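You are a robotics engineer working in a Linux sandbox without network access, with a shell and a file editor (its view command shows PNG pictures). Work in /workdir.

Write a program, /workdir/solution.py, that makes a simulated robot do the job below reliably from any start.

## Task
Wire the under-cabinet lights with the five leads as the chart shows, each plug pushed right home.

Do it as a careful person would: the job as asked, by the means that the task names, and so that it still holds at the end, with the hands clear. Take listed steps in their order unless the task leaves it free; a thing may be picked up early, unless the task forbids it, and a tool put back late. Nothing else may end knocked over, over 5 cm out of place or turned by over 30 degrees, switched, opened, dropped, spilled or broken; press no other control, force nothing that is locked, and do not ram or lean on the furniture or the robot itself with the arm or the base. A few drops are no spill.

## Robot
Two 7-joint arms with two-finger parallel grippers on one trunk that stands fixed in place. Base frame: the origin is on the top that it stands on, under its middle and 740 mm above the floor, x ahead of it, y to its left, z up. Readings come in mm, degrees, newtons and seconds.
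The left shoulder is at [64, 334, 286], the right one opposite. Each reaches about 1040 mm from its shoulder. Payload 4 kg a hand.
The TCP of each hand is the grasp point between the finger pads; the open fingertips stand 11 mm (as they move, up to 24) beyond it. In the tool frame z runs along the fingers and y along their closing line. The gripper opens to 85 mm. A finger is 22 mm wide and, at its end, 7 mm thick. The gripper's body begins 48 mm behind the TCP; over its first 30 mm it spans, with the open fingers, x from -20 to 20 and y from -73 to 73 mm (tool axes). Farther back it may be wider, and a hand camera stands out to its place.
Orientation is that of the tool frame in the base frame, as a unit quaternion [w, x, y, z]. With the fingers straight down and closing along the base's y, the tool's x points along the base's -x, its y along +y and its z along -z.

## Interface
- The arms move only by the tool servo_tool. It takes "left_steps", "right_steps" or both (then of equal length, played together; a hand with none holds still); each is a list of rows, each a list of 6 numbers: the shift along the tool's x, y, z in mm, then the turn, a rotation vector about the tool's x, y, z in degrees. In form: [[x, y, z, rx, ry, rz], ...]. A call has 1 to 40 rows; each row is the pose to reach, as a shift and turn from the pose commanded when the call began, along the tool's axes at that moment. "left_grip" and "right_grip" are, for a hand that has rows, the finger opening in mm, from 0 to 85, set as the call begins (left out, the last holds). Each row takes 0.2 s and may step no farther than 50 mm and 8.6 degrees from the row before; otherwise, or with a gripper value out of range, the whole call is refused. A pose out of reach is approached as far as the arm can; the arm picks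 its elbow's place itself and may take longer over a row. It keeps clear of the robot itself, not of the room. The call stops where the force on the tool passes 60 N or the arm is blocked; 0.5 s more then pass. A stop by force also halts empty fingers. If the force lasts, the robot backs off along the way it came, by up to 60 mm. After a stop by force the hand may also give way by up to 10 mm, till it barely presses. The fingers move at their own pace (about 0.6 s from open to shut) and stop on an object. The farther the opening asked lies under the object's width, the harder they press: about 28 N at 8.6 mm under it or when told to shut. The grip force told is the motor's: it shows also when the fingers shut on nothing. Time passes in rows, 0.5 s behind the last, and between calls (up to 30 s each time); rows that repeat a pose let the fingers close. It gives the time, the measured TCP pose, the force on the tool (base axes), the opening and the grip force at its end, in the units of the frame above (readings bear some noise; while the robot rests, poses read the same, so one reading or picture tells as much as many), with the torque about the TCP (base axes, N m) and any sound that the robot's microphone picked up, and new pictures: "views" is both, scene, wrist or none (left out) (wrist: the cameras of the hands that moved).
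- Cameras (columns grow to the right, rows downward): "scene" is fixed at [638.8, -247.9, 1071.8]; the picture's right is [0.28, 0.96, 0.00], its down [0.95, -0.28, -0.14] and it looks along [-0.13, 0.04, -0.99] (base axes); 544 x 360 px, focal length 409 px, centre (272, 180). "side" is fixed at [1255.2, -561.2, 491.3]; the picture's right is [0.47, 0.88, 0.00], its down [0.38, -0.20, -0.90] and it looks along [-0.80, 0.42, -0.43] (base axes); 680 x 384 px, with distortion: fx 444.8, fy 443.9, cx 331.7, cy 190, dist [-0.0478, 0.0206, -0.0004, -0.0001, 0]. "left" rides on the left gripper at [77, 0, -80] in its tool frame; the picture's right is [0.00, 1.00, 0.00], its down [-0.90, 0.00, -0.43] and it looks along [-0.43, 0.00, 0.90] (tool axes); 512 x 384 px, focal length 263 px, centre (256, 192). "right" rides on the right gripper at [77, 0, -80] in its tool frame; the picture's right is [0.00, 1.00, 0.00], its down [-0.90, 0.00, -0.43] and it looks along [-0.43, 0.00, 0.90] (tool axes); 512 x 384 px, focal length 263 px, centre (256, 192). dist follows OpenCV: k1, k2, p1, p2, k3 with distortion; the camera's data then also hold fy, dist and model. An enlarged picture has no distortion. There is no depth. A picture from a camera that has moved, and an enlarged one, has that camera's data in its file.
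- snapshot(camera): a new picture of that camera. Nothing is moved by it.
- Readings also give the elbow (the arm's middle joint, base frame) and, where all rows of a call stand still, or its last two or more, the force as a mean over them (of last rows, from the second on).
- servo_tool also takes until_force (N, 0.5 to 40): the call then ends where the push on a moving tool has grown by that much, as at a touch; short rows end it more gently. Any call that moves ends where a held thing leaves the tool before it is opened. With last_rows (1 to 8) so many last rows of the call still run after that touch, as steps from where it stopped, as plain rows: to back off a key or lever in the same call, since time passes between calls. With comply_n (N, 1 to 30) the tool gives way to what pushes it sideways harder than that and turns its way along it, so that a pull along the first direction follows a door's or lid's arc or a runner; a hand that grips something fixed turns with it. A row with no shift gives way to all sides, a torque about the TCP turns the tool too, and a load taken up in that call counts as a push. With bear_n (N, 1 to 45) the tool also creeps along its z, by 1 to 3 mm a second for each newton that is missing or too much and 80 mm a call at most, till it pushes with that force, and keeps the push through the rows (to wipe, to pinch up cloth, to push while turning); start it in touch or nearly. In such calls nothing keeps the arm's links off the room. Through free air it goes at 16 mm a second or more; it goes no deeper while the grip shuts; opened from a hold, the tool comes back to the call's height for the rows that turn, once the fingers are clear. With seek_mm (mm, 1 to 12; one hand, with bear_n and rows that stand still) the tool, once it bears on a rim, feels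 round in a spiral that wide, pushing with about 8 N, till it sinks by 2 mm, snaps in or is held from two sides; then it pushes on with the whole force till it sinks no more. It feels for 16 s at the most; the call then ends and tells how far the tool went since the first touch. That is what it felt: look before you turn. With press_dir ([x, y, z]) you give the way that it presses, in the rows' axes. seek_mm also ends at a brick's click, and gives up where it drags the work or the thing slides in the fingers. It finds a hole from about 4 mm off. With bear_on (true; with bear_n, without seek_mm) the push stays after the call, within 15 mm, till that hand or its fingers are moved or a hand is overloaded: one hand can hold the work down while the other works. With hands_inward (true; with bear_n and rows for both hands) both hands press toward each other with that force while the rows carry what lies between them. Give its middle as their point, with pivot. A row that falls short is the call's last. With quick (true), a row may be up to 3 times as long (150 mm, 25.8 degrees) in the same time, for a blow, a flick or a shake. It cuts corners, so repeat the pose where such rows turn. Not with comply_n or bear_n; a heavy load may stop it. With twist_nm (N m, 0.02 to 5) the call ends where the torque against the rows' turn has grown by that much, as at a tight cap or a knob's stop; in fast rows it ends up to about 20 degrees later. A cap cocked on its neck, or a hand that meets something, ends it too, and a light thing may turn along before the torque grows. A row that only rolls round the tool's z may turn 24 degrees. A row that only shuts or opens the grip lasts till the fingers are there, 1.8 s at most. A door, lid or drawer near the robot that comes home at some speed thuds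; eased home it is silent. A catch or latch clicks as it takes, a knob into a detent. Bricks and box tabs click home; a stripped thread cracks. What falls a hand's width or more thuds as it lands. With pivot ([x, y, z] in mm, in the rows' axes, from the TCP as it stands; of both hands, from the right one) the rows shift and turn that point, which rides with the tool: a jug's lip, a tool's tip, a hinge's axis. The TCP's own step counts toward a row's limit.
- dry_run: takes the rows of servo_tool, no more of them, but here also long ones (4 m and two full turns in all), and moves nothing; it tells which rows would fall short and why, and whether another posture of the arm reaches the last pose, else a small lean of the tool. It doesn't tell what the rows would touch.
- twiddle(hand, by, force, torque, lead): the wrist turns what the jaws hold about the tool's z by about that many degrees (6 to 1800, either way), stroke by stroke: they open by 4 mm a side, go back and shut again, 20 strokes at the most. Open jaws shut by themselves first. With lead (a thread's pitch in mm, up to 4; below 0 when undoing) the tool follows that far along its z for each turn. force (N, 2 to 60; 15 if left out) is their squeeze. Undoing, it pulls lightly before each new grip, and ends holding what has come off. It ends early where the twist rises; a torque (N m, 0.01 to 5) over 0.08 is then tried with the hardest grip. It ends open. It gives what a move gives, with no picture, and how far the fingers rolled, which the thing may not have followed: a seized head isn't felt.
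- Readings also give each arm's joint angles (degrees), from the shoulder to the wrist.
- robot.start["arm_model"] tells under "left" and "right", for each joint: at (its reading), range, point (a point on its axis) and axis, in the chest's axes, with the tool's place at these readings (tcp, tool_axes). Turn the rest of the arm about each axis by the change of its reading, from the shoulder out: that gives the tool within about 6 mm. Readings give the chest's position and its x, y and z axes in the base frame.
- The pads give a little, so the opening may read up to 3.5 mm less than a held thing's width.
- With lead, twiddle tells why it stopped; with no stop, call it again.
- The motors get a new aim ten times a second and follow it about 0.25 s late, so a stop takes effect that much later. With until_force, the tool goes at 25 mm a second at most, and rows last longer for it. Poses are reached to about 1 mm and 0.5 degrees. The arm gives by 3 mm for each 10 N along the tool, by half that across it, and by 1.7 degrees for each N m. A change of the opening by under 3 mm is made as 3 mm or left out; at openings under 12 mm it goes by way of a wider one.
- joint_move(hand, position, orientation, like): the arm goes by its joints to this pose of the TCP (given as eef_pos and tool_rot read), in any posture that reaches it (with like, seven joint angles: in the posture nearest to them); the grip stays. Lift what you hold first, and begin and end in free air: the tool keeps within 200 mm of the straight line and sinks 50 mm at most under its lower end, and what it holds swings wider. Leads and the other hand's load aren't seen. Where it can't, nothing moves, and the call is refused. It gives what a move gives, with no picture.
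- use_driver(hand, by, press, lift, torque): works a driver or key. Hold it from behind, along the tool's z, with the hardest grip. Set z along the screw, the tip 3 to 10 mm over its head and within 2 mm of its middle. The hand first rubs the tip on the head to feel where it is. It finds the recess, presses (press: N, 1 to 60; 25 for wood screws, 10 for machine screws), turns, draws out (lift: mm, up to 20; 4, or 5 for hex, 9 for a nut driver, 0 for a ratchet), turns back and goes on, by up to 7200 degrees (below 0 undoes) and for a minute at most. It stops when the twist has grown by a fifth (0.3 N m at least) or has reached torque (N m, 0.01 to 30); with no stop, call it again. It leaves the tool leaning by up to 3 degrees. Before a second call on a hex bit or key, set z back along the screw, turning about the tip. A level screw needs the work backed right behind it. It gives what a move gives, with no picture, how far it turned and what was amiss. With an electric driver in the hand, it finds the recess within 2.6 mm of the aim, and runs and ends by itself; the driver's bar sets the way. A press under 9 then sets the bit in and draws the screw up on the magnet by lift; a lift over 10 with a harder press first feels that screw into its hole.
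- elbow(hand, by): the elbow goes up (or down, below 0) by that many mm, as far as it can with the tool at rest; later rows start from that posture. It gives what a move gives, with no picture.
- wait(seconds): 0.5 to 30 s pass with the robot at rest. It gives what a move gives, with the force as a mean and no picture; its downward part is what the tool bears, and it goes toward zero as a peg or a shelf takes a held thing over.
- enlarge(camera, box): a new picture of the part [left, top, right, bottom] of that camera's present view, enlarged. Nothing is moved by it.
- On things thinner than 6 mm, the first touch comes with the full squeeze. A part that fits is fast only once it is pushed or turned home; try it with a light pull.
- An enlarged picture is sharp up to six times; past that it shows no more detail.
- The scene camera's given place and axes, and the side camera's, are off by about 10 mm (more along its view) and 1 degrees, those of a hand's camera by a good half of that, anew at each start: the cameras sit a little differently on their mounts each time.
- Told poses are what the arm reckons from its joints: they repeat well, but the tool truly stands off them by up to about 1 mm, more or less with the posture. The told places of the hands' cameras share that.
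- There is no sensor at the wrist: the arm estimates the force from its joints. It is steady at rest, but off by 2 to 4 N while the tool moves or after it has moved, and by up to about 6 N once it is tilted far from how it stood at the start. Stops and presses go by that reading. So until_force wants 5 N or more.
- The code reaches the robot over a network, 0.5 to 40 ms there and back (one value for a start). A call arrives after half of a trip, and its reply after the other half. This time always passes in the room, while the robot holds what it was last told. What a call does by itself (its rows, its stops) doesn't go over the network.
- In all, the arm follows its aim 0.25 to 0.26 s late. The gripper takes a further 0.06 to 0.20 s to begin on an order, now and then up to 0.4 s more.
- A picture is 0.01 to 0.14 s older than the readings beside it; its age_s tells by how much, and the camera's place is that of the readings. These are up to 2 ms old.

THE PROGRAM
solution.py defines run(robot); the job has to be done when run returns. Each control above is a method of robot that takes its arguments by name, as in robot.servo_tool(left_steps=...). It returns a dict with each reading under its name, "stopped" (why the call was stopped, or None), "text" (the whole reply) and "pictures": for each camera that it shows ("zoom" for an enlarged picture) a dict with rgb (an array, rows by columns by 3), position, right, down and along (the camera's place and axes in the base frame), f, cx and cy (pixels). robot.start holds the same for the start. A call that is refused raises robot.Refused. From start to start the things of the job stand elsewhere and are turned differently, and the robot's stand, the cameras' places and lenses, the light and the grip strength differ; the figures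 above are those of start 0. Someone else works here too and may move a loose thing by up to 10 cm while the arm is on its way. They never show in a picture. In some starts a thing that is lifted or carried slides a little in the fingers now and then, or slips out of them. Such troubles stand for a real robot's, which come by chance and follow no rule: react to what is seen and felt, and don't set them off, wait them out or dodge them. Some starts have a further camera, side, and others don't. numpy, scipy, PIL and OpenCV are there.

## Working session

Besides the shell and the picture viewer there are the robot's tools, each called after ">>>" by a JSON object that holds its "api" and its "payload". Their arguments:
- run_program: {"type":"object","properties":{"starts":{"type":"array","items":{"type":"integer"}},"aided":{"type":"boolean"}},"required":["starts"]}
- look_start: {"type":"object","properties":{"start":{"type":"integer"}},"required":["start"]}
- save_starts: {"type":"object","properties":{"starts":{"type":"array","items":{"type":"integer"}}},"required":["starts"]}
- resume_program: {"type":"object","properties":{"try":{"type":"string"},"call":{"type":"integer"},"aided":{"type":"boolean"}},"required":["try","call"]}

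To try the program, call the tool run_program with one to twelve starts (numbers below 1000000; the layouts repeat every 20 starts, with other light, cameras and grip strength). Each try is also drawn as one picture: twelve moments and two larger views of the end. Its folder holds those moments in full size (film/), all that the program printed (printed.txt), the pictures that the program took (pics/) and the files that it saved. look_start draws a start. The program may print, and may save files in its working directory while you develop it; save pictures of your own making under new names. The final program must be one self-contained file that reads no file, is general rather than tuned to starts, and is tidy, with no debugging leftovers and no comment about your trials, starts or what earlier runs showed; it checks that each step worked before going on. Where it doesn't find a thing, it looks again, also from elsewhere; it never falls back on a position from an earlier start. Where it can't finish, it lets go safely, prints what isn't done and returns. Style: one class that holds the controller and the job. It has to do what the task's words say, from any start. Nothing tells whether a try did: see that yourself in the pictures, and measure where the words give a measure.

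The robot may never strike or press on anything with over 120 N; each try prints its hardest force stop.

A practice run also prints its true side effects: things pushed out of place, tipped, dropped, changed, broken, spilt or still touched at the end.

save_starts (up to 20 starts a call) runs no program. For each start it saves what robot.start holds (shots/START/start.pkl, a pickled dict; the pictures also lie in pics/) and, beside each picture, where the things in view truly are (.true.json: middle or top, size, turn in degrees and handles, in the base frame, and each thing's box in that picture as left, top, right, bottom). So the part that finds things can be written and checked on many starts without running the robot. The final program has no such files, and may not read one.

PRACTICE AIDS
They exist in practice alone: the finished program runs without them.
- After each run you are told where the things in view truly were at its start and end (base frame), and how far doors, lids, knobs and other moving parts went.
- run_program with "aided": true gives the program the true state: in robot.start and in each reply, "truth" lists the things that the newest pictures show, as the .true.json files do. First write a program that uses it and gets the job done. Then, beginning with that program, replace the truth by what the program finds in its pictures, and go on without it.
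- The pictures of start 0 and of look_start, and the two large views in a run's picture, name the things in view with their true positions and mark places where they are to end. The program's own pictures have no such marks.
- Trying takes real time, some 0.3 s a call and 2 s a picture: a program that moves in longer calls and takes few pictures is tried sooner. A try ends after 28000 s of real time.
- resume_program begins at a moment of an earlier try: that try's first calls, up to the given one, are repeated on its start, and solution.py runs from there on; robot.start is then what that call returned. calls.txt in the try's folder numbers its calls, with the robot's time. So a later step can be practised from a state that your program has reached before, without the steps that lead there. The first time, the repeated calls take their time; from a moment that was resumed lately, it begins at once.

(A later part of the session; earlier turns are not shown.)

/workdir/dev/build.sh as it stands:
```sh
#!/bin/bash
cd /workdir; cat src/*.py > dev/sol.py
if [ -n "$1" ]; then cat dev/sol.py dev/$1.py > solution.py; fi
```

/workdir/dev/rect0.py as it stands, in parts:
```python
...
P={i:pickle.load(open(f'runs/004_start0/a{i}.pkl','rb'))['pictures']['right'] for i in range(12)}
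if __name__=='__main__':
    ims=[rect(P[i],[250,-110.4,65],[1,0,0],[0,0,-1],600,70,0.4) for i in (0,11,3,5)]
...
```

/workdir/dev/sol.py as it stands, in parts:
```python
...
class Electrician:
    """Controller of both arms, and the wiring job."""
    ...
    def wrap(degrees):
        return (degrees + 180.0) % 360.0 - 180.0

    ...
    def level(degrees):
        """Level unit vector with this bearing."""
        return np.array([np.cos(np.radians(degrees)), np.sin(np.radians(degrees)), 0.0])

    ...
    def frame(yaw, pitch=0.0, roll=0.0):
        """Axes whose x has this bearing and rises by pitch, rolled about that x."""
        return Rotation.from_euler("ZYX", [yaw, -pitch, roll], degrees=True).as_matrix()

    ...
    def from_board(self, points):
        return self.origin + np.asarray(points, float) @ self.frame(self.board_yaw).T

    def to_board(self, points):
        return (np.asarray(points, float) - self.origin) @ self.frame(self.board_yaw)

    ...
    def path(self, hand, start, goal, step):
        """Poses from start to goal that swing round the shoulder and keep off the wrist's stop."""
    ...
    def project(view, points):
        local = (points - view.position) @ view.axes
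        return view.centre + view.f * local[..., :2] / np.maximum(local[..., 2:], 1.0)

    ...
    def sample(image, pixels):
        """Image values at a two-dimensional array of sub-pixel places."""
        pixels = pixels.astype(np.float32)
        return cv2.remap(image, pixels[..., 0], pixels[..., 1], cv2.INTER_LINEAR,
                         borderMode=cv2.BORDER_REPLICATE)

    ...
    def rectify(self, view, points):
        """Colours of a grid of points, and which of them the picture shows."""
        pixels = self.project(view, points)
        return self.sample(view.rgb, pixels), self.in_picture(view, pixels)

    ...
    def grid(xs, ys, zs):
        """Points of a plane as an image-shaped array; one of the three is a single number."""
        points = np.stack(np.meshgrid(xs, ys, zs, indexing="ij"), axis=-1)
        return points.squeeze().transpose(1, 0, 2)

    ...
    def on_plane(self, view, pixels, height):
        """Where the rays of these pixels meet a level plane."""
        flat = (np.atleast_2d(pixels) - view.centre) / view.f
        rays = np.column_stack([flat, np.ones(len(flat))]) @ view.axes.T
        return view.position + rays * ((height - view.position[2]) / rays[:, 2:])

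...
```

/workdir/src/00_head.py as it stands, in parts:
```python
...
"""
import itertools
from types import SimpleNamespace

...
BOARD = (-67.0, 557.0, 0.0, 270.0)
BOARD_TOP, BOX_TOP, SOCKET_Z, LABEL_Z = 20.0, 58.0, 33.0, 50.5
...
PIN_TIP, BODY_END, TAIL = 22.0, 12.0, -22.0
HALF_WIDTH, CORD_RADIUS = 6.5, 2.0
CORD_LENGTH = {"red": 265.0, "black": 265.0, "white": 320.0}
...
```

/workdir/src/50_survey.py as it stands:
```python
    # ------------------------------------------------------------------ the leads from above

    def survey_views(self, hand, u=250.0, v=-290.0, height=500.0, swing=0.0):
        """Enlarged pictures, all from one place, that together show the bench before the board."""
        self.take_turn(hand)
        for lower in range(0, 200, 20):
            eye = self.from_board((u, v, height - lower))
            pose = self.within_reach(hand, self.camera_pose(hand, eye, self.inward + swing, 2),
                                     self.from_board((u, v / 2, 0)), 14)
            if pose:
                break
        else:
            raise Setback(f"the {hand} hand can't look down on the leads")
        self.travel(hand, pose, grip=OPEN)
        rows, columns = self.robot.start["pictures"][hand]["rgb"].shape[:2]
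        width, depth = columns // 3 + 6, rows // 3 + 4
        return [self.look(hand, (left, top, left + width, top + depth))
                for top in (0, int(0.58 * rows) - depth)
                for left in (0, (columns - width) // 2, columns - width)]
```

>>> {"api": "run_program", "payload": {"starts": [30,31,32,33,34,35,36,37,38,39], "aided": true}}

```text
start 30: the program ran to its end; ended at 29 s after 23 calls; force stops 0; side effects: none; picture: runs/009_start30/film.png
truly, at the start (base frame, mm): red lead middle [234.0, -302.0, 3.0]; red plug middle [237.0, -211.0, 7.0], turned -19.0 degrees; red plug middle [287.0, -227.0, 7.0], turned -19.0 degrees; black lead middle [436.0, -245.0, 3.0]; black plug middle [429.0, -153.0, 7.0], turned -12.0 degrees; black plug middle [480.0, -164.0, 7.0], turned -12.0 degrees; white lead middle [536.0, -279.0, 3.0]; white plug middle [561.0, -179.0, 7.0], turned -29.0 degrees; white plug middle [607.0, -204.0, 7.0], turned -29.0 degrees; white lead middle [636.0, -343.0, 3.0]; white plug middle [661.0, -242.0, 7.0], turned -28.0 degrees; white plug middle [707.0, -266.0, 7.0], turned -28.0 degrees; white lead middle [794.0, -379.0, 2.0]; white plug middle [769.0, -278.0, 7.0], turned 0.0 degrees; white plug middle [821.0, -279.0, 7.0], turned 0.0 degrees; wiring chart middle [420.0, 283.0, 133.0], turned 0.0 degrees
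truly, at the end (base frame, mm): red lead middle [234.0, -302.0, 3.0]; red plug middle [237.0, -211.0, 7.0], turned -19.0 degrees; red plug middle [287.0, -227.0, 7.0], turned -19.0 degrees; black lead middle [436.0, -245.0, 3.0]; black plug middle [429.0, -153.0, 7.0], turned -12.0 degrees; black plug middle [480.0, -164.0, 7.0], turned -12.0 degrees; white lead middle [536.0, -279.0, 3.0]; white plug middle [561.0, -179.0, 7.0], turned -29.0 degrees; white plug middle [607.0, -204.0, 7.0], turned -29.0 degrees; white lead middle [636.0, -343.0, 3.0]; white plug middle [661.0, -242.0, 7.0], turned -28.0 degrees; white plug middle [707.0, -266.0, 7.0], turned -28.0 degrees; white lead middle [794.0, -379.0, 2.0]; white plug middle [769.0, -278.0, 7.0], turned 0.0 degrees; white plug middle [821.0, -279.0, 7.0], turned 0.0 degrees; wiring chart middle [420.0, 283.0, 133.0], turned 0.0 degrees
[(4, 8), (5, 9), (6, 7)] right 29

start 31: the program ran to its end; ended at 25 s after 23 calls; force stops 0; side effects: none; picture: runs/009_start31/film.png
truly, at the start (base frame, mm): red lead middle [399.0, -335.0, 4.0]; red plug middle [337.0, -268.0, 7.0], turned 27.0 degrees; red plug middle [383.0, -245.0, 7.0], turned 27.0 degrees; black lead middle [431.0, -355.0, 3.0]; black plug middle [443.0, -264.0, 7.0], turned -23.0 degrees; black plug middle [491.0, -286.0, 7.0], turned -24.0 degrees; white lead middle [499.0, -246.0, 3.0]; white plug middle [434.0, -160.0, 7.0], turned -2.0 degrees; white plug middle [486.0, -162.0, 7.0], turned -2.0 degrees; white lead middle [740.0, -307.0, 3.0]; white plug middle [673.0, -228.0, 7.0], turned 26.0 degrees; white plug middle [720.0, -205.0, 7.0], turned 26.0 degrees; white lead middle [787.0, -376.0, 3.0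]; white plug middle [782.0, -272.0, 7.0], turned -12.0 degrees; white plug middle [833.0, -283.0, 7.0], turned -12.0 degrees; wiring chart middle [465.0, 306.0, 133.0], turned 0.0 degrees
truly, at the end (base frame, mm): red lead middle [399.0, -335.0, 4.0]; red plug middle [337.0, -268.0, 7.0], turned 27.0 degrees; red plug middle [383.0, -245.0, 7.0], turned 27.0 degrees; black lead middle [431.0, -355.0, 3.0]; black plug middle [443.0, -264.0, 7.0], turned -23.0 degrees; black plug middle [491.0, -286.0, 7.0], turned -24.0 degrees; white lead middle [499.0, -246.0, 3.0]; white plug middle [434.0, -160.0, 7.0], turned -2.0 degrees; white plug middle [486.0, -162.0, 7.0], turned -2.0 degrees; white lead middle [740.0, -307.0, 3.0]; white plug middle [673.0, -228.0, 7.0], turned 26.0 degrees; white plug middle [720.0, -205.0, 7.0], turned 26.0 degrees; white lead middle [787.0, -376.0, 3.0]; white plug middle [782.0, -272.0, 7.0], turned -12.0 degrees; white plug middle [833.0, -283.0, 7.0], turned -12.0 degrees; wiring chart middle [465.0, 306.0, 133.0], turned 0.0 degrees
[(4, 8), (5, 9), (6, 7)] right 25

start 32: the program ran to its end; ended at 24 s after 22 calls; force stops 0; side effects: none; picture: runs/009_start32/film.png
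truly, at the start (base frame, mm): red lead middle [264.0, -368.0, 3.0]; red plug middle [243.0, -279.0, 7.0], turned -3.0 degrees; red plug middle [295.0, -282.0, 7.0], turned -3.0 degrees; black lead middle [459.0, -291.0, 3.0]; black plug middle [407.0, -216.0, 7.0], turned 18.0 degrees; black plug middle [456.0, -200.0, 7.0], turned 18.0 degrees; white lead middle [574.0, -296.0, 3.0]; white plug middle [503.0, -220.0, 7.0], turned 29.0 degrees; white plug middle [548.0, -195.0, 7.0], turned 29.0 degrees; white lead middle [669.0, -273.0, 3.0]; white plug middle [681.0, -169.0, 7.0], turned -21.0 degrees; white plug middle [729.0, -188.0, 7.0], turned -21.0 degrees; white lead middle [947.0, -260.0, 3.0]; white plug middle [871.0, -189.0, 7.0], turned 32.0 degrees; white plug middle [916.0, -161.0, 7.0], turned 32.0 degrees; wiring chart middle [421.0, 307.0, 133.0], turned 8.0 degrees
truly, at the end (base frame, mm): red lead middle [264.0, -368.0, 3.0]; red plug middle [243.0, -279.0, 7.0], turned -3.0 degrees; red plug middle [295.0, -282.0, 7.0], turned -3.0 degrees; black lead middle [459.0, -291.0, 3.0]; black plug middle [407.0, -216.0, 7.0], turned 18.0 degrees; black plug middle [456.0, -200.0, 7.0], turned 18.0 degrees; white lead middle [574.0, -296.0, 3.0]; white plug middle [503.0, -220.0, 7.0], turned 29.0 degrees; white plug middle [548.0, -195.0, 7.0], turned 29.0 degrees; white lead middle [669.0, -273.0, 3.0]; white plug middle [681.0, -169.0, 7.0], turned -21.0 degrees; white plug middle [729.0, -188.0, 7.0], turned -21.0 degrees; white lead middle [947.0, -260.0, 3.0]; white plug middle [871.0, -189.0, 7.0], turned 32.0 degrees; white plug middle [916.0, -161.0, 7.0], turned 32.0 degrees; wiring chart middle [421.0, 307.0, 133.0], turned 8.0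 degrees
[(4, 8), (5, 9), (6, 7)] right 24

start 33: the program ran to its end; ended at 24 s after 22 calls; force stops 0; side effects: none; picture: runs/009_start33/film.png
truly, at the start (base frame, mm): red lead middle [243.0, -299.0, 3.0]; red plug middle [242.0, -207.0, 7.0], turned -15.0 degrees; red plug middle [292.0, -221.0, 7.0], turned -15.0 degrees; black lead middle [393.0, -339.0, 4.0]; black plug middle [399.0, -248.0, 7.0], turned -21.0 degrees; black plug middle [448.0, -266.0, 7.0], turned -20.0 degrees; white lead middle [405.0, -257.0, 3.0]; white plug middle [431.0, -156.0, 7.0], turned -29.0 degrees; white plug middle [476.0, -182.0, 7.0], turned -29.0 degrees; white lead middle [708.0, -259.0, 3.0]; white plug middle [632.0, -188.0, 7.0], turned 32.0 degrees; white plug middle [676.0, -160.0, 7.0], turned 32.0 degrees; white lead middle [846.0, -301.0, 3.0]; white plug middle [857.0, -198.0, 7.0], turned -21.0 degrees; white plug middle [905.0, -216.0, 7.0], turned -21.0 degrees; wiring chart middle [563.0, 295.0, 133.0], turned 1.0 degrees
truly, at the end (base frame, mm): red lead middle [243.0, -299.0, 3.0]; red plug middle [242.0, -207.0, 7.0], turned -15.0 degrees; red plug middle [292.0, -221.0, 7.0], turned -15.0 degrees; black lead middle [393.0, -339.0, 4.0]; black plug middle [399.0, -248.0, 7.0], turned -21.0 degrees; black plug middle [448.0, -266.0, 7.0], turned -20.0 degrees; white lead middle [405.0, -257.0, 3.0]; white plug middle [431.0, -156.0, 7.0], turned -29.0 degrees; white plug middle [476.0, -182.0, 7.0], turned -29.0 degrees; white lead middle [708.0, -259.0, 3.0]; white plug middle [632.0, -188.0, 7.0], turned 32.0 degrees; white plug middle [676.0, -160.0, 7.0], turned 32.0 degrees; white lead middle [846.0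, -301.0, 3.0]; white plug middle [857.0, -198.0, 7.0], turned -21.0 degrees; white plug middle [905.0, -216.0, 7.0], turned -21.0 degrees; wiring chart middle [563.0, 295.0, 133.0], turned 1.0 degrees
[(4, 8), (5, 9), (6, 7)] right 24

start 34: the program crashed; ended at 15 s after 6 calls; force stops 0; side effects: none; picture: runs/009_start34/film.png
truly, at the start (base frame, mm): red lead middle [284.0, -300.0, 3.0]; red plug middle [210.0, -246.0, 7.0], turned 37.0 degrees; red plug middle [252.0, -215.0, 7.0], turned 37.0 degrees; black lead middle [438.0, -350.0, 3.0]; black plug middle [448.0, -259.0, 7.0], turned -23.0 degrees; black plug middle [496.0, -278.0, 7.0], turned -23.0 degrees; white lead middle [542.0, -258.0, 3.0]; white plug middle [568.0, -155.0, 7.0], turned -34.0 degrees; white plug middle [611.0, -184.0, 7.0], turned -34.0 degrees; white lead middle [671.0, -266.0, 3.0]; white plug middle [686.0, -163.0, 7.0], turned -23.0 degrees; white plug middle [734.0, -183.0, 7.0], turned -23.0 degrees; white lead middle [879.0, -333.0, 3.0]; white plug middle [804.0, -261.0, 7.0], turned 31.0 degrees; white plug middle [848.0, -234.0, 7.0], turned 31.0 degrees; wiring chart middle [409.0, 299.0, 133.0], turned -1.0 degrees
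truly, at the end (base frame, mm): red lead middle [284.0, -300.0, 3.0]; red plug middle [210.0, -246.0, 7.0], turned 37.0 degrees; red plug middle [252.0, -215.0, 7.0], turned 37.0 degrees; black lead middle [438.0, -350.0, 3.0]; black plug middle [448.0, -259.0, 7.0], turned -23.0 degrees; black plug middle [496.0, -278.0, 7.0], turned -23.0 degrees; white lead middle [542.0, -258.0, 3.0]; white plug middle [568.0, -155.0, 7.0], turned -34.0 degrees; white plug middle [611.0, -184.0, 7.0], turned -34.0 degrees; white lead middle [671.0, -266.0, 3.0]; white plug middle [686.0, -163.0, 7.0], turned -23.0 degrees; white plug middle [734.0, -183.0, 7.0], turned -23.0 degrees; white lead middle [879.0, -333.0, 3.0]; white plug middle [804.0, -261.0, 7.0], turned 31.0 degrees; white plug middle [848.0, -234.0, 7.0], turned 31.0 degrees; wiring chart middle [409.0, 299.0, 133.0], turned -1.0 degrees
Traceback (most recent call last):
  File "solution.py", line 579, in run
    E.find_board()
    ~~~~~~~~~~~~^^
  File "solution.py", line 425, in find_board
    self.travel(hand, pose, grip=OPEN)
    ~~~~~~~~~~~^^^^^^^^^^^^^^^^^^^^^^^
  File "solution.py", line 244, in travel
    self.move(hand, *goals, goal, grip=grip)
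    ~~~~~~~~~^^^^^^^^^^^^^^^^^^^^^^^^^^^^^^^
  File "solution.py", line 238, in move
    raise Setback(f"the {hand} arm fell {off:.0f} mm and {angle:.0f} degrees short")
<run_path>.Setback: the right arm fell 6 mm and 2 degrees short

start 35: the program ran to its end; ended at 26 s after 23 calls; force stops 0; side effects: none; picture: runs/009_start35/film.png
truly, at the start (base frame, mm): red lead middle [334.0, -333.0, 3.0]; red plug middle [266.0, -272.0, 7.0], turned 31.0 degrees; red plug middle [311.0, -245.0, 7.0], turned 31.0 degrees; black lead middle [364.0, -240.0, 3.0]; black plug middle [319.0, -160.0, 7.0], turned 12.0 degrees; black plug middle [370.0, -149.0, 7.0], turned 12.0 degrees; white lead middle [552.0, -268.0, 3.0]; white plug middle [496.0, -181.0, 7.0], turned 18.0 degrees; white plug middle [545.0, -165.0, 7.0], turned 18.0 degrees; white lead middle [686.0, -255.0, 3.0]; white plug middle [649.0, -157.0, 7.0], turned 6.0 degrees; white plug middle [701.0, -152.0, 7.0], turned 6.0 degrees; white lead middle [827.0, -376.0, 2.0]; white plug middle [762.0, -294.0, 7.0], turned 24.0 degrees; white plug middle [810.0, -273.0, 7.0], turned 24.0 degrees; wiring chart middle [476.0, 315.0, 133.0], turned -3.0 degrees
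truly, at the end (base frame, mm): red lead middle [334.0, -333.0, 3.0]; red plug middle [266.0, -272.0, 7.0], turned 31.0 degrees; red plug middle [311.0, -245.0, 7.0], turned 31.0 degrees; black lead middle [364.0, -240.0, 3.0]; black plug middle [319.0, -160.0, 7.0], turned 12.0 degrees; black plug middle [370.0, -149.0, 7.0], turned 12.0 degrees; white lead middle [552.0, -268.0, 3.0]; white plug middle [496.0, -181.0, 7.0], turned 18.0 degrees; white plug middle [545.0, -165.0, 7.0], turned 18.0 degrees; white lead middle [686.0, -255.0, 3.0]; white plug middle [649.0, -157.0, 7.0], turned 6.0 degrees; white plug middle [701.0, -152.0, 7.0], turned 6.0 degrees; white lead middle [827.0, -376.0, 2.0]; white plug middle [762.0, -294.0, 7.0], turned 24.0 degrees; white plug middle [810.0, -273.0, 7.0], turned 24.0 degrees; wiring chart middle [476.0, 315.0, 133.0], turned -3.0 degrees
[(4, 8), (5, 9), (6, 7)] right 26

start 36: the program ran to its end; ended at 25 s after 22 calls; force stops 0; side effects: none; picture: runs/009_start36/film.png
truly, at the start (base frame, mm): red lead middle [250.0, -261.0, 3.0]; red plug middle [230.0, -172.0, 7.0], turned -4.0 degrees; red plug middle [282.0, -176.0, 7.0], turned -4.0 degrees; black lead middle [440.0, -328.0, 3.0]; black plug middle [430.0, -236.0, 7.0], turned -11.0 degrees; black plug middle [481.0, -246.0, 7.0], turned -11.0 degrees; white lead middle [627.0, -290.0, 3.0]; white plug middle [574.0, -201.0, 7.0], turned 16.0 degrees; white plug middle [624.0, -187.0, 7.0], turned 14.0 degrees; white lead middle [733.0, -333.0, 3.0]; white plug middle [694.0, -237.0, 7.0], turned 11.0 degrees; white plug middle [735.0, -230.0, 7.0], turned 6.0 degrees; white lead middle [820.0, -349.0, 3.0]; white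 plug middle [771.0, -258.0, 7.0], turned 13.0 degrees; white plug middle [822.0, -246.0, 7.0], turned 13.0 degrees; wiring chart middle [464.0, 340.0, 133.0], turned -2.0 degrees
truly, at the end (base frame, mm): red lead middle [250.0, -261.0, 3.0]; red plug middle [230.0, -172.0, 7.0], turned -4.0 degrees; red plug middle [282.0, -176.0, 7.0], turned -4.0 degrees; black lead middle [440.0, -328.0, 3.0]; black plug middle [430.0, -236.0, 7.0], turned -11.0 degrees; black plug middle [481.0, -246.0, 7.0], turned -11.0 degrees; white lead middle [627.0, -290.0, 3.0]; white plug middle [574.0, -201.0, 7.0], turned 16.0 degrees; white plug middle [624.0, -187.0, 7.0], turned 14.0 degrees; white lead middle [733.0, -333.0, 3.0]; white plug middle [694.0, -237.0, 7.0], turned 11.0 degrees; white plug middle [735.0, -230.0, 7.0], turned 6.0 degrees; white lead middle [820.0, -349.0, 3.0]; white plug middle [771.0, -258.0, 7.0], turned 13.0 degrees; white plug middle [822.0, -246.0, 7.0], turned 13.0 degrees; wiring chart middle [464.0, 340.0, 133.0], turned -2.0 degrees
[(4, 8), (5, 9), (6, 7)] right 24

start 37: the program ran to its end; ended at 25 s after 23 calls; force stops 0; side effects: none; picture: runs/009_start37/film.png
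truly, at the start (base frame, mm): red lead middle [301.0, -358.0, 3.0]; red plug middle [254.0, -279.0, 7.0], turned 14.0 degrees; red plug middle [305.0, -267.0, 7.0], turned 14.0 degrees; black lead middle [423.0, -289.0, 3.0]; black plug middle [391.0, -203.0, 7.0], turned 4.0 degrees; black plug middle [443.0, -200.0, 7.0], turned 4.0 degrees; white lead middle [541.0, -266.0, 3.0]; white plug middle [560.0, -164.0, 7.0], turned -25.0 degrees; white plug middle [607.0, -186.0, 7.0], turned -25.0 degrees; white lead middle [611.0, -350.0, 3.0]; white plug middle [609.0, -246.0, 7.0], turned -13.0 degrees; white plug middle [659.0, -258.0, 7.0], turned -13.0 degrees; white lead middle [731.0, -261.0, 3.0]; white plug middle [693.0, -164.0, 7.0], turned 7.0 degrees; white plug middle [745.0, -158.0, 7.0], turned 7.0 degrees; wiring chart middle [465.0, 298.0, 133.0], turned 4.0 degrees
truly, at the end (base frame, mm): red lead middle [301.0, -358.0, 3.0]; red plug middle [254.0, -279.0, 7.0], turned 14.0 degrees; red plug middle [305.0, -267.0, 7.0], turned 14.0 degrees; black lead middle [423.0, -289.0, 3.0]; black plug middle [391.0, -203.0, 7.0], turned 4.0 degrees; black plug middle [443.0, -200.0, 7.0], turned 4.0 degrees; white lead middle [541.0, -266.0, 3.0]; white plug middle [560.0, -164.0, 7.0], turned -25.0 degrees; white plug middle [607.0, -186.0, 7.0], turned -25.0 degrees; white lead middle [611.0, -350.0, 3.0]; white plug middle [609.0, -246.0, 7.0], turned -13.0 degrees; white plug middle [659.0, -258.0, 7.0], turned -13.0 degrees; white lead middle [731.0, -261.0, 3.0]; white plug middle [693.0, -164.0, 7.0], turned 7.0 degrees; white plug middle [745.0, -158.0, 7.0], turned 7.0 degrees; wiring chart middle [465.0, 298.0, 133.0], turned 4.0 degrees
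[(4, 8), (5, 9), (6, 7)] right 25

start 38: the program ran to its end; ended at 26 s after 24 calls; force stops 0; side effects: none; picture: runs/009_start38/film.png
truly, at the start (base frame, mm): red lead middle [769.0, 342.0, 3.0]; red plug middle [783.0, 252.0, 7.0], turned 172.0 degrees; red plug middle [732.0, 259.0, 7.0], turned 172.0 degrees; black lead middle [511.0, 296.0, 3.0]; black plug middle [577.0, 233.0, 7.0], turned -150.0 degrees; black plug middle [532.0, 207.0, 7.0], turned -150.0 degrees; white lead middle [416.0, 289.0, 3.0]; white plug middle [452.0, 191.0, 7.0], turned -175.0 degrees; white plug middle [400.0, 186.0, 7.0], turned -175.0 degrees; white lead middle [282.0, 260.0, 3.0]; white plug middle [287.0, 156.0, 7.0], turned 168.0 degrees; white plug middle [236.0, 166.0, 7.0], turned 168.0 degrees; white lead middle [164.0, 330.0, 3.0]; white plug middle [175.0, 226.0, 7.0], turned 172.0 degrees; white plug middle [124.0, 234.0, 7.0], turned 172.0 degrees
truly, at the end (base frame, mm): red lead middle [769.0, 342.0, 3.0]; red plug middle [783.0, 252.0, 7.0], turned 172.0 degrees; red plug middle [732.0, 259.0, 7.0], turned 172.0 degrees; black lead middle [511.0, 296.0, 3.0]; black plug middle [577.0, 233.0, 7.0], turned -150.0 degrees; black plug middle [532.0, 207.0, 7.0], turned -150.0 degrees; white lead middle [416.0, 289.0, 3.0]; white plug middle [452.0, 191.0, 7.0], turned -175.0 degrees; white plug middle [400.0, 186.0, 7.0], turned -175.0 degrees; white lead middle [282.0, 260.0, 3.0]; white plug middle [287.0, 156.0, 7.0], turned 168.0 degrees; white plug middle [236.0, 166.0, 7.0], turned 168.0 degrees; white lead middle [164.0, 330.0, 3.0]; white plug middle [175.0, 226.0, 7.0], turned 172.0 degrees; white plug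 middle [124.0, 234.0, 7.0], turned 172.0 degrees
[(4, 8), (5, 9), (6, 7)] left 26

start 39: the program ran to its end; ended at 24 s after 22 calls; force stops 0; side effects: none; picture: runs/009_start39/film.png
truly, at the start (base frame, mm): red lead middle [294.0, -356.0, 3.0]; red plug middle [235.0, -286.0, 7.0], turned 23.0 degrees; red plug middle [283.0, -266.0, 7.0], turned 23.0 degrees; black lead middle [398.0, -282.0, 3.0]; black plug middle [418.0, -192.0, 7.0], turned -29.0 degrees; black plug middle [463.0, -217.0, 7.0], turned -29.0 degrees; white lead middle [627.0, -294.0, 4.0]; white plug middle [547.0, -226.0, 7.0], turned 36.0 degrees; white plug middle [590.0, -196.0, 7.0], turned 35.0 degrees; white lead middle [691.0, -264.0, 4.0]; white plug middle [691.0, -160.0, 7.0], turned -15.0 degrees; white plug middle [742.0, -172.0, 7.0], turned -14.0 degrees; white lead middle [846.0, -362.0, 3.0]; white plug middle [837.0, -259.0, 7.0], turned -10.0 degrees; white plug middle [888.0, -267.0, 7.0], turned -10.0 degrees; wiring chart middle [473.0, 316.0, 133.0], turned 4.0 degrees
truly, at the end (base frame, mm): red lead middle [294.0, -356.0, 3.0]; red plug middle [235.0, -286.0, 7.0], turned 23.0 degrees; red plug middle [283.0, -266.0, 7.0], turned 23.0 degrees; black lead middle [398.0, -282.0, 3.0]; black plug middle [418.0, -192.0, 7.0], turned -29.0 degrees; black plug middle [463.0, -217.0, 7.0], turned -29.0 degrees; white lead middle [627.0, -294.0, 4.0]; white plug middle [547.0, -226.0, 7.0], turned 36.0 degrees; white plug middle [590.0, -196.0, 7.0], turned 35.0 degrees; white lead middle [691.0, -264.0, 4.0]; white plug middle [691.0, -160.0, 7.0], turned -15.0 degrees; white plug middle [742.0, -172.0, 7.0], turned -14.0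 degrees; white lead middle [846.0, -362.0, 3.0]; white plug middle [837.0, -259.0, 7.0], turned -10.0 degrees; white plug middle [888.0, -267.0, 7.0], turned -10.0 degrees; wiring chart middle [473.0, 316.0, 133.0], turned 4.0 degrees
[(4, 8), (5, 9), (6, 7)] right 24
```

```bash
cd /workdir; cat > dev/mos0.py <<'E'
import sys,pickle,glob,numpy as np,cv2
sys.path.insert(0,'dev')
from sol import *
from types import SimpleNamespace as NS
def load(start):
    d=glob.glob(f'runs/00[789]_start{start}')[0]
    E=Electrician(NS(start=pickle.load(open(f'shots/{start%20}/start.pkl','rb'))))
    D=pickle.load(open(d+'/d.pkl','rb'))
    E.origin,E.board_yaw,E.mount,E.sockets=D['origin'],D['yaw'],D['mount'],D['sockets']
    for v in D['sv']+D['cal']: v.rgb=v.rgb.astype(np.float32)
    return E,D
if __name__=='__main__':
    outs=[]
    for s in range(20,40):
        E,D=load(s)
        us,vs=np.arange(-170,690,1.0),np.arange(20,-340,-1.0)
        P=E.from_board(E.grid(us,vs,4))
        M=np.zeros((len(vs),len(us),3),np.float32)
        for v in D['sv']:
            rgb,seen=E.rectify(v,P); M[seen]=rgb[seen]
        im=cv2.resize(M[...,::-1].astype(np.uint8),None,fx=0.55,fy=0.55,interpolation=cv2.INTER_AREA); cv2.putText(im,str(s),(3,14),0,0.5,(0,255,255),1)
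        outs.append(im)
    cv2.imwrite('v/a.png',np.vstack([np.hstack(outs[i:i+4]) for i in range(0,20,4)]))
    print(D['truth'][:3])
E
python3 dev/mos0.py
```

```text
Traceback (most recent call last):
  File "/workdir/dev/mos0.py", line 15, in <module>
    E,D=load(s)
        ~~~~^^^
  File "/workdir/dev/mos0.py", line 8, in load
    D=pickle.load(open(d+'/d.pkl','rb'))
                  ~~~~^^^^^^^^^^^^^^^^^
FileNotFoundError: [Errno 2] No such file or directory: 'runs/009_start34/d.pkl'
```

View /workdir/v/a.png

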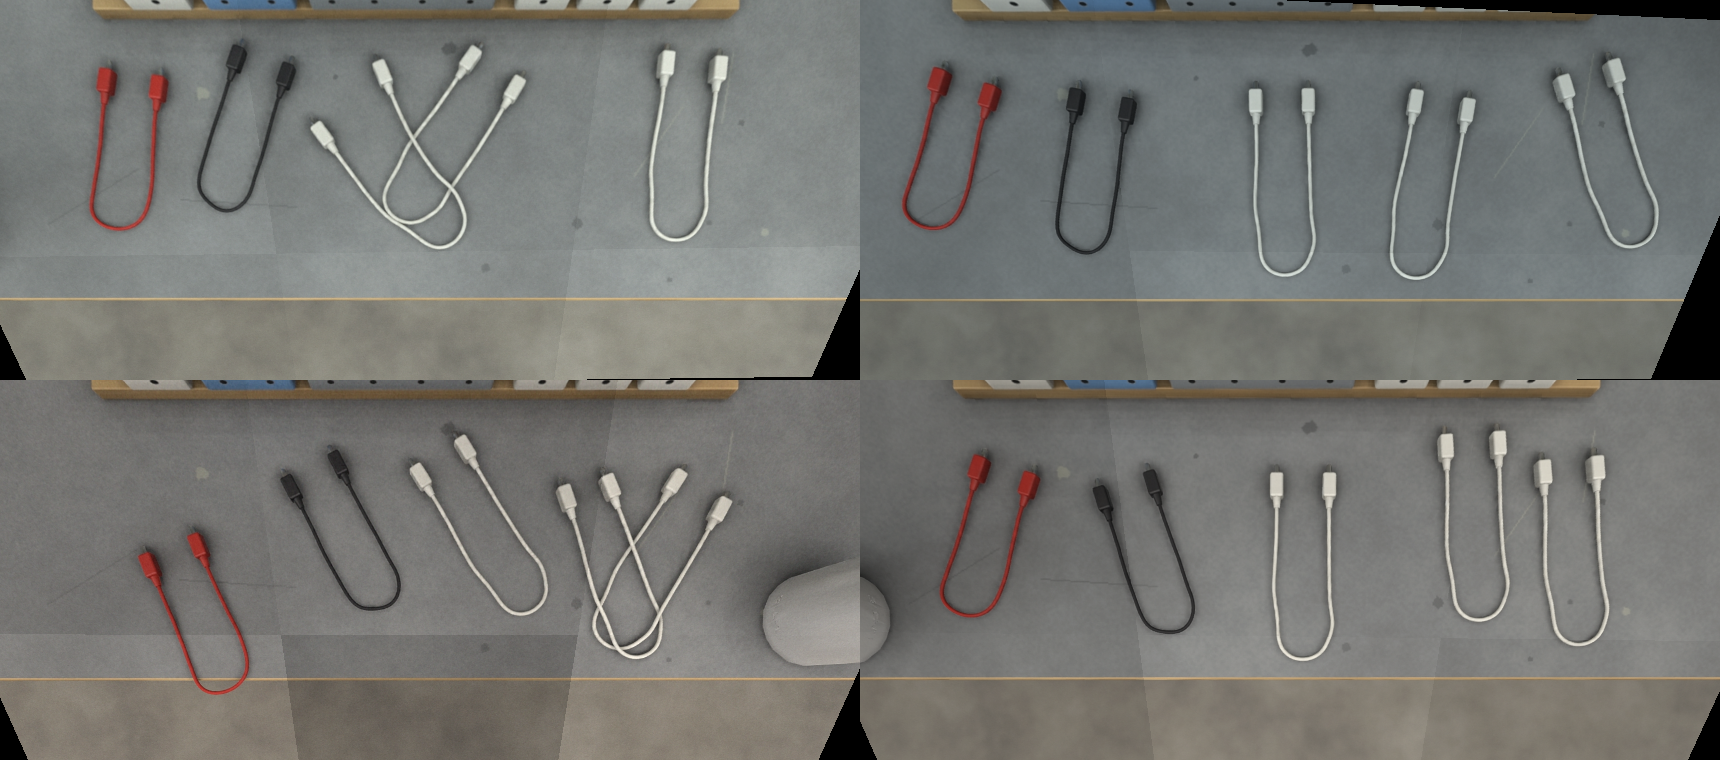

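```bash
cd /workdir; cat runs/009_start34/calls.txt | cut -c1-250; python3 - <<'E'
import pickle
s=pickle.load(open('shots/14/start.pkl','rb'))
print({k:v for k,v in s.items() if k.startswith(('left_','right_','chest'))})
E
sed -i 's/for s in range(20,40):/for s in [x if x!=34 else 4 for x in range(20,40)]:/; s/print(D\[.truth.\]\[:3\])/print(D["truth"][:2])/' dev/mos0.py; python3 dev/mos0.py
```

```text
1 4.0 s servo_tool
2 9.3 s servo_tool
3 12.9 s servo_tool
4 13.6 s servo_tool
5 14.3 s servo_tool
6 15.1 s servo_tool
{'left_eef_pos': [459.6, -12.7, 378.5], 'left_tool_rot': [0.0, 0.0, 1.0, 0.0], 'left_wrist_force': [0.0, 0.0, 0.0], 'left_wrist_torque': [0.0, 0.0, 0.0], 'left_gripper_width': 85.1, 'left_finger_force': 0.1, 'left_joint angles': [35.1, 31.3, -11.6, 51.7, 6.1, 97.5, 135.7], 'left_elbow': [241.0, 209.0, 645.9], 'right_eef_pos': [479.6, -496.4, 325.5], 'right_tool_rot': [0.0, 0.0, 1.0, 0.0], 'right_wrist_force': [0.0, 0.0, 0.0], 'right_wrist_torque': [0.0, 0.0, 0.0], 'right_gripper_width': 85.1, 'right_finger_force': 0.1, 'right_joint angles': [7.3, 22.5, 44.3, 80.4, -15.6, 83.3, -143.5], 'right_elbow': [225.2, -316.0, 673.0], 'chest position': [-0.1, 0.2, 285.5], 'chest axes': [[1.0, 0.0, 0.0], [0.0, 1.0, 0.0], [0.0, 0.0, 1.0]]}
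[{'name': 'red lead', 'centre': [294.0, -356.0, 3.0], 'corners': [[291.0, -284.0, 7.0], [243.0, -304.0, 7.0], [293.0, -410.0, 2.0], [331.0, -392.0, 2.0]], 'top_z': 7.0}, {'name': 'red plug', 'centre': [235.0, -286.0, 7.0], 'size': [13.0, 13.0, 44.0], 'yaw': 23.0, 'tilt': 90, 'foot_top_z': [0.0, 13.0]}]
```

View /workdir/v/a.png

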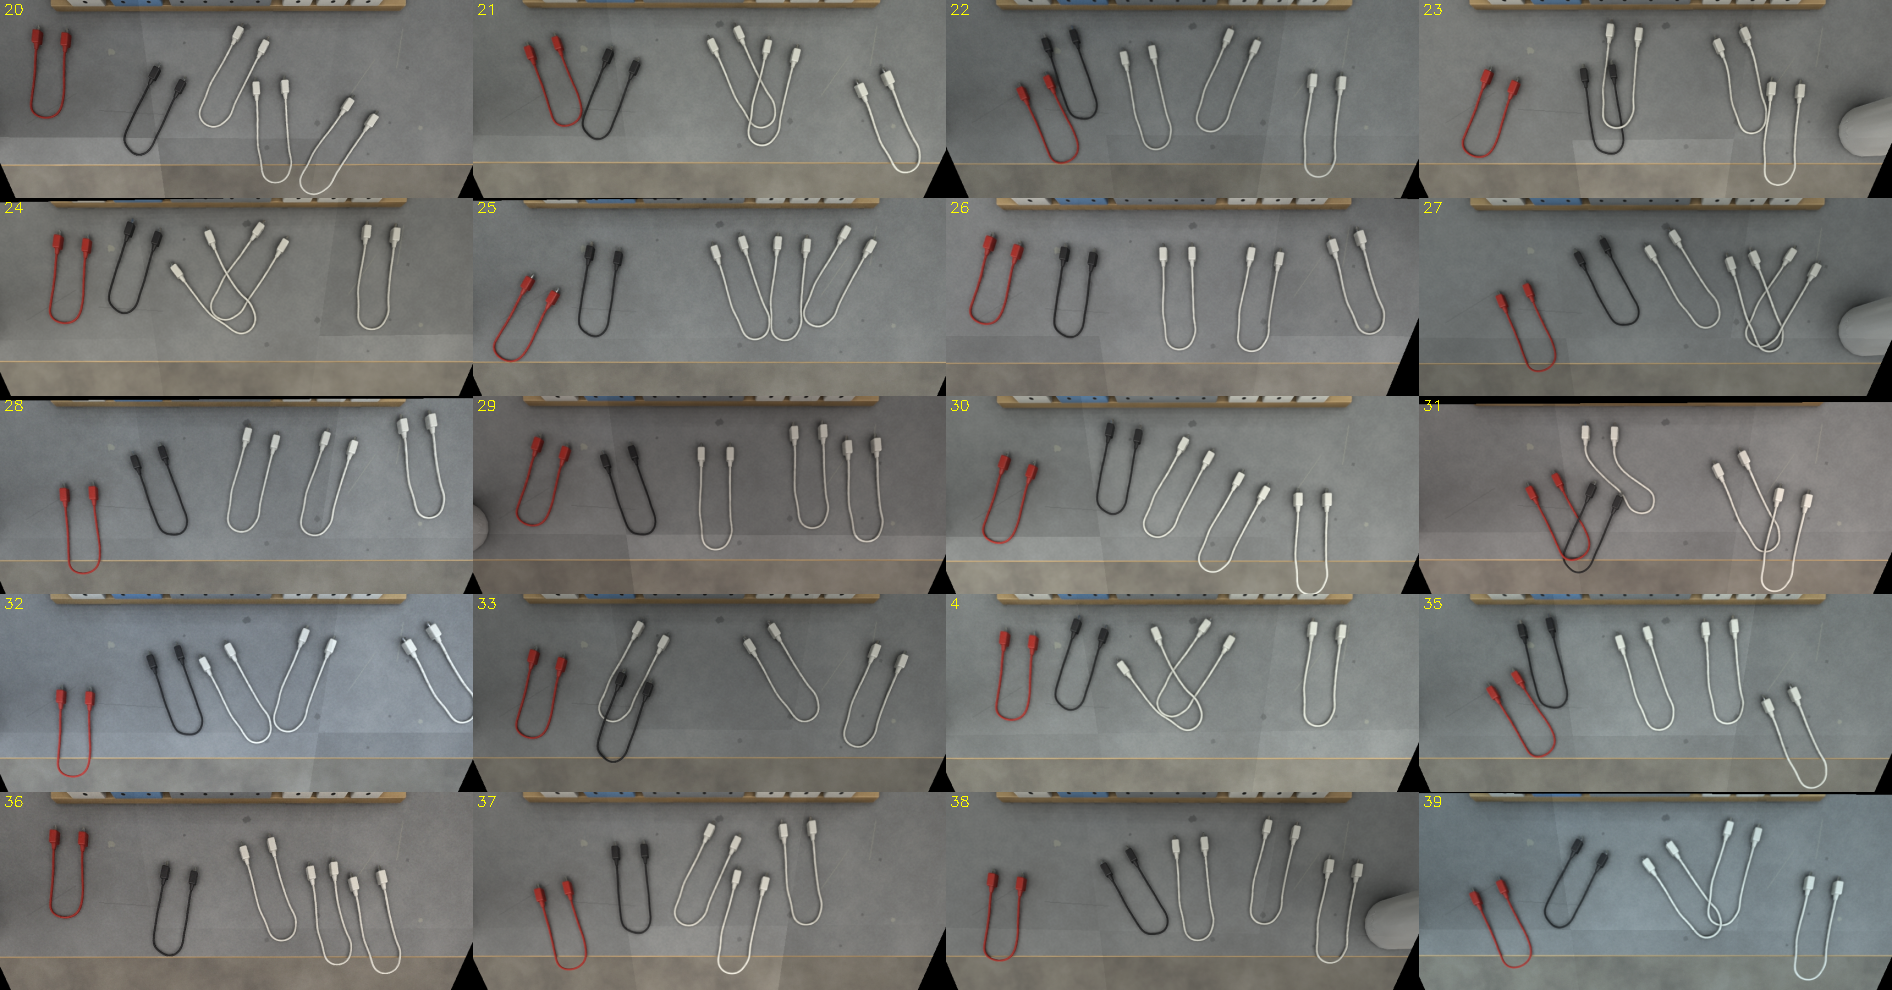

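```bash
cd /workdir; cat > src/50_plugs.py <<'E'
    # ------------------------------------------------------------------ plugs in pictures

    def plan_view(self, views, box, scale):
        """Views from one place, redrawn as one that looks straight down on the bench.

        It covers box (u0, u1, v0, v1) at scale mm a pixel, and tells for each colour of lead
        how much each pixel looks like it.
        """
        eye = views[0].position
        u, v, height = self.to_board(eye)
        plane = self.grid(np.arange(box[0], box[1], scale), np.arange(box[3], box[2], -scale), 0.0)
        before_board = plane[..., 1] < min(-2.0, -v * BOX_TOP / (height - BOX_TOP))
        bench = before_board | (plane[..., 0] < BOARD[0] - 20) | (plane[..., 0] > BOARD[1] + 20)
        contrast = np.zeros((*bench.shape, 3), np.float32)
        shown = np.zeros(bench.shape, bool)
        for view in views:
            rgb, seen = self.rectify(view, self.from_board(plane))
            if (seen & bench).sum() < 100:
                continue
            bare = np.where((seen & bench)[..., None], rgb, np.median(rgb[seen & bench], axis=0))
            small = cv2.resize(bare, None, fx=scale / 2, fy=scale / 2, interpolation=cv2.INTER_AREA)
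            small = cv2.medianBlur(np.round(small).astype(np.uint8), 31).astype(np.float32)
            ground = cv2.resize(cv2.GaussianBlur(small, (0, 0), 2), bench.shape[::-1])
            contrast[seen] = np.log((rgb + 8) / (ground + 8))[seen]
            shown |= seen
        return SimpleNamespace(
            position=eye, axes=self.frame(self.board_yaw) @ np.diag([1.0, -1.0, -1.0]),
            f=height / scale, centre=np.array([u - box[0], box[3] - v]) / scale, scale=scale,
            shown=shown, bench=bench & shown, contrast=contrast, tint=self.tints(contrast))

    @staticmethod
    def tints(contrast):
        """From 0 to 1, how red, black and white each pixel is, by its contrast to the bench."""
        redness = contrast[..., 0] - contrast[..., 1:].max(axis=2)
        return {"red": np.clip((redness - 0.3) / 0.45, 0, 1),
                "black": np.clip((-contrast.max(axis=2) - 0.4) / 0.35, 0, 1)
                * np.clip((0.6 - redness) / 0.3, 0, 1),
                "white": np.clip((contrast.min(axis=2) - 0.04) / 0.24, 0, 1)}

    @staticmethod
    @functools.cache
    def plug_parts():
        """Points on the plug's convex parts: body, strain relief and the start of the cord."""
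        ring = np.array([(0, np.cos(a), np.sin(a)) for a in np.radians(np.arange(0, 360, 22.5))])
        ball = np.array([d for d in itertools.product((0, 0.5, 1), repeat=3) if max(d) == 1])
        corner = (np.array([BODY_END, HALF_WIDTH, HALF_WIDTH]) - EDGE_RADIUS
                  + EDGE_RADIUS * ball / np.linalg.norm(ball, axis=1, keepdims=True))
        body = np.vstack([corner * signs for signs in itertools.product((-1, 1), repeat=3)])
        relief = np.vstack([4.2 * ring + (-BODY_END, 0, 0), 2.8 * ring + (TAIL, 0, 0)])
        cord = np.vstack([CORD_RADIUS * ring + (x, 0, 0) for x in (TAIL, TAIL - 8)])
        return body, relief, cord

    def outline(self, view, position, axes):
        """Pixels along a plug's silhouette, and their outward normals, each a millimetre long."""
        size = view.f / ((position - view.position) @ view.axes[:, 2])
        hulls = []
        for part in self.plug_parts():
            pixels = self.project(view, position + part @ axes.T).astype(np.float32)
            corners = cv2.convexHull(pixels, clockwise=False)[:, 0].astype(float)
            sides = np.roll(corners, -1, axis=0) - corners
            lengths = np.linalg.norm(sides, axis=1) + 1e-9
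            hulls.append((corners, sides, lengths, sides[:, ::-1] * (1, -1) / lengths[:, None]))
        cut = self.project(view, position + axes @ (TAIL - 8, 0, 0))
        points, normals = [], []
        for hull, count in zip(hulls, (64, 28, 20)):
            corners, sides, lengths, outward = hull
            along = (np.arange(count) + 0.5) / count * lengths.sum()
            side = np.searchsorted(np.cumsum(lengths), along)
            share = (np.cumsum(lengths)[side] - along) / lengths[side]
            spots = corners[side] + sides[side] * (1 - share[:, None])
            keep = np.linalg.norm(spots - cut, axis=1) > (CORD_RADIUS + 0.5) * size
            for other in hulls:
                if other is not hull:
                    beyond = np.einsum("psk,sk->ps", spots[:, None] - other[0], other[3])
                    keep &= beyond.max(axis=1) > 0.7 * size
            points.append(spots[keep])
            normals.append(outward[side][keep] * size)
        return np.vstack(points), np.vstack(normals)

    def outline_match(self, tint, points, normals, depths, shifts):
        """For each shift: how well the tint fills an outline and ends at it, 1 at best."""
        spots = points + shifts[:, None]
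        return np.mean([self.sample(tint, spots - depth * normals)
                        - self.sample(tint, spots + depth * normals) for depth in depths], axis=(0, 2))

    def fit_plug(self, plan, colour, position, yaws, reach, depths=(0.5, 1.0, 1.8)):
        """The best place of a lying plug among these yaws and within reach mm of a position."""
        offsets = np.linspace(-reach, reach, 13)
        offsets = np.array(list(itertools.product(offsets, offsets, [0.0])))
        shifts = self.project(plan, position + offsets) - self.project(plan, position)
        best = SimpleNamespace(score=-np.inf)
        for yaw in yaws:
            scores = self.outline_match(plan.tint[colour], *self.outline(plan, position, self.frame(yaw)),
                                        depths, shifts)
            if scores.max() > best.score:
                best = SimpleNamespace(colour=colour, position=position + offsets[scores.argmax()],
                                       yaw=float(yaw), score=float(scores.max()), socket=None)
        return best

    def refine_plug(self, plan, plug):
        for spread, reach in ((10, 3.0), (3, 0.9)):
            plug = self.fit_plug(plan, plug.colour, plug.position,
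                                 plug.yaw + np.linspace(-spread, spread, 9), reach)
        return plug

    def cover(self, plan, position, yaw, grow=0.0):
        """Which pixels a plug's body and strain relief cover."""
        mask = np.zeros(plan.shown.shape, np.uint8)
        for part in self.plug_parts()[:2]:
            pixels = self.project(plan, position + part @ self.frame(yaw).T)
            hull = cv2.convexHull(np.round(pixels).astype(np.int32))
            cv2.fillConvexPoly(mask, hull, 1)
            if grow:
                cv2.polylines(mask, [hull], True, 1, int(round(2 * grow / plan.scale)))
        return mask > 0

    def loose_plugs(self, plan, colour, count):
        """The likeliest loose plugs of a colour, no more than count."""
        tint = plan.tint[colour] * plan.bench
        for socket in self.seated:
            tint = tint * ~self.cover(plan, self.seat(socket), self.inward, 2.0)
        bulk = cv2.GaussianBlur(tint, (0, 0), 4.0 / plan.scale)
        window = np.ones((int(9 / plan.scale),) * 2, np.uint8)
        rows, columns = np.nonzero((bulk > 0.55) & (bulk >= cv2.dilate(bulk, window)))
        plugs = []
        for k in np.argsort(-bulk[rows, columns])[:3 * count + 6]:
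            position = self.on_plane(plan, np.array([columns[k], rows[k]]), HALF_WIDTH)[0]
            plug = self.fit_plug(plan, colour, position, range(0, 360, 12), 7.0, (1.2, 2.4))
            plugs.append(self.refine_plug(plan, plug))
        found = []
        for plug in sorted(plugs, key=lambda plug: -plug.score):
            if plug.score > PLUG_SCORE and all(
                    np.linalg.norm(plug.position - other.position) > 11 for other in found):
                found.append(plug)
        return found[:count]

    def seat(self, socket, hand=None):
        """The middle of a plug that is home in a socket, as this hand knows it."""
        sockets = self.sockets[hand] if hand else np.mean(list(self.sockets.values()), axis=0)
        return sockets[socket] - BODY_END * self.level(self.inward)

E
git init -q 2>/dev/null; mv src/50_survey.py src/60_survey.py
python3 - <<'E'
import re
p='/workdir/src/00_head.py'; s=open(p).read()
s=s.replace("import itertools\n","import functools\nimport itertools\n")
s=s.replace("HALF_WIDTH, CORD_RADIUS = 6.5, 2.0","HALF_WIDTH, EDGE_RADIUS, CORD_RADIUS = 6.5, 2.0, 2.0\nPLUG_SCORE = 0.3")
open(p,'w').write(s)
E
cat > dev/t_plugs.py <<'E'
from mos0 import *
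import time
errs={c:[] for c in ('red','black','white')}
for s in [x for x in range(20,40) if x!=34]:
    E,D=load(s); t=time.time()
    plan=E.plan_view(D['sv'],(-200,760,-400,40),1.0)
    T=[x for x in D['truth2'] if 'plug' in x['name']]
    line=[]
    for c,n in (('red',2),('black',2),('white',6)):
        P=E.loose_plugs(plan,c,n+2)
        for i,p in enumerate(P):
            tt=min([x for x in T if x['name'].startswith(c)],key=lambda x:np.linalg.norm(x['centre']-p.position))
            d=E.frame(tt['yaw']+90).T@(p.position-tt['centre']); dy=E.wrap(p.yaw-tt['yaw']-90)
            if i<n: errs[c].append([d[0],d[1],dy,p.score])
            if i>=n or np.hypot(*d[:2])>2.5 or abs(dy)>5: line.append(f'{c}{i} {p.score:.2f} d={d[:2].round(1)} {dy:.0f}')
        if len(P)<n: line.append(f'{c} missing')
    print(s,round(time.time()-t,1),line)
for c,e in errs.items(): e=np.array(e); print(c,e.mean(0).round(2),e.std(0).round(2),e.min(0).round(2),e.max(0).round(2))
E
dev/build.sh; python3 dev/t_plugs.py
```

```text
20 0.7 []
21 0.7 ['red0 0.75 d=[3.9 0.5] 1', 'red1 0.74 d=[4.3 1.1] 0', 'black0 0.78 d=[2.8 2.8] 0', 'black1 0.77 d=[2.6 2.6] 0', 'white0 0.73 d=[4.6 1. ] -0', 'white1 0.71 d=[ 4.9 -1.4] 0', 'white2 0.66 d=[ 4.3 -1.1] -0', 'white3 0.61 d=[4.1 0.9] 0', 'white4 0.58 d=[ 3.9 -2.2] 1', 'white5 0.56 d=[ 3.9 -1.9] 1']
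22 0.7 ['black2 0.30 d=[-58.4   5.6] 168']
23 0.8 ['white6 0.35 d=[-55.4   7.6] -179', 'white7 0.31 d=[ -60.7 -164.1] -86']
24 0.7 ['white4 0.54 d=[3.  0.2] 1', 'white5 0.54 d=[2.9 0.2] 2']
25 0.7 []
26 0.7 ['red0 0.72 d=[-2.4 -0.9] 0', 'red1 0.68 d=[-2.6 -1. ] 0', 'black0 0.76 d=[-2.5  0.1] -1', 'black1 0.73 d=[-2.5 -0.5] -0', 'white1 0.77 d=[-2.7  0.4] -0']
27 0.7 ['red0 0.72 d=[-2.2  1.3] 0', 'white3 0.63 d=[-2.6  1.4] 0']
28 0.7 []
29 0.7 []
30 0.7 []
31 0.7 []
32 0.7 []
33 0.7 ['white4 0.57 d=[2.9 1.3] 1', 'white5 0.53 d=[2.7 0.5] 1']
35 0.7 []
36 0.7 []
37 0.7 []
38 0.8 []
39 0.8 ['white3 0.59 d=[2.4 0.7] 0', 'white4 0.56 d=[2.6 0.7] 2']
red [0.37 0.36 0.58 0.75] [1.54 0.83 0.43 0.03] [-2.64 -1.62 -0.25  0.68] [4.27 1.84 1.25 0.8 ]
black [ 0.27  0.22 -0.11  0.77] [1.46 0.88 0.43 0.03] [-2.51 -1.19 -1.    0.69] [2.84 2.76 0.75 0.83]
white [0.5  0.12 0.27 0.66] [1.59 0.81 0.7  0.09] [-2.69 -2.24 -1.25  0.51] [4.89 1.9  1.75 0.84]
```

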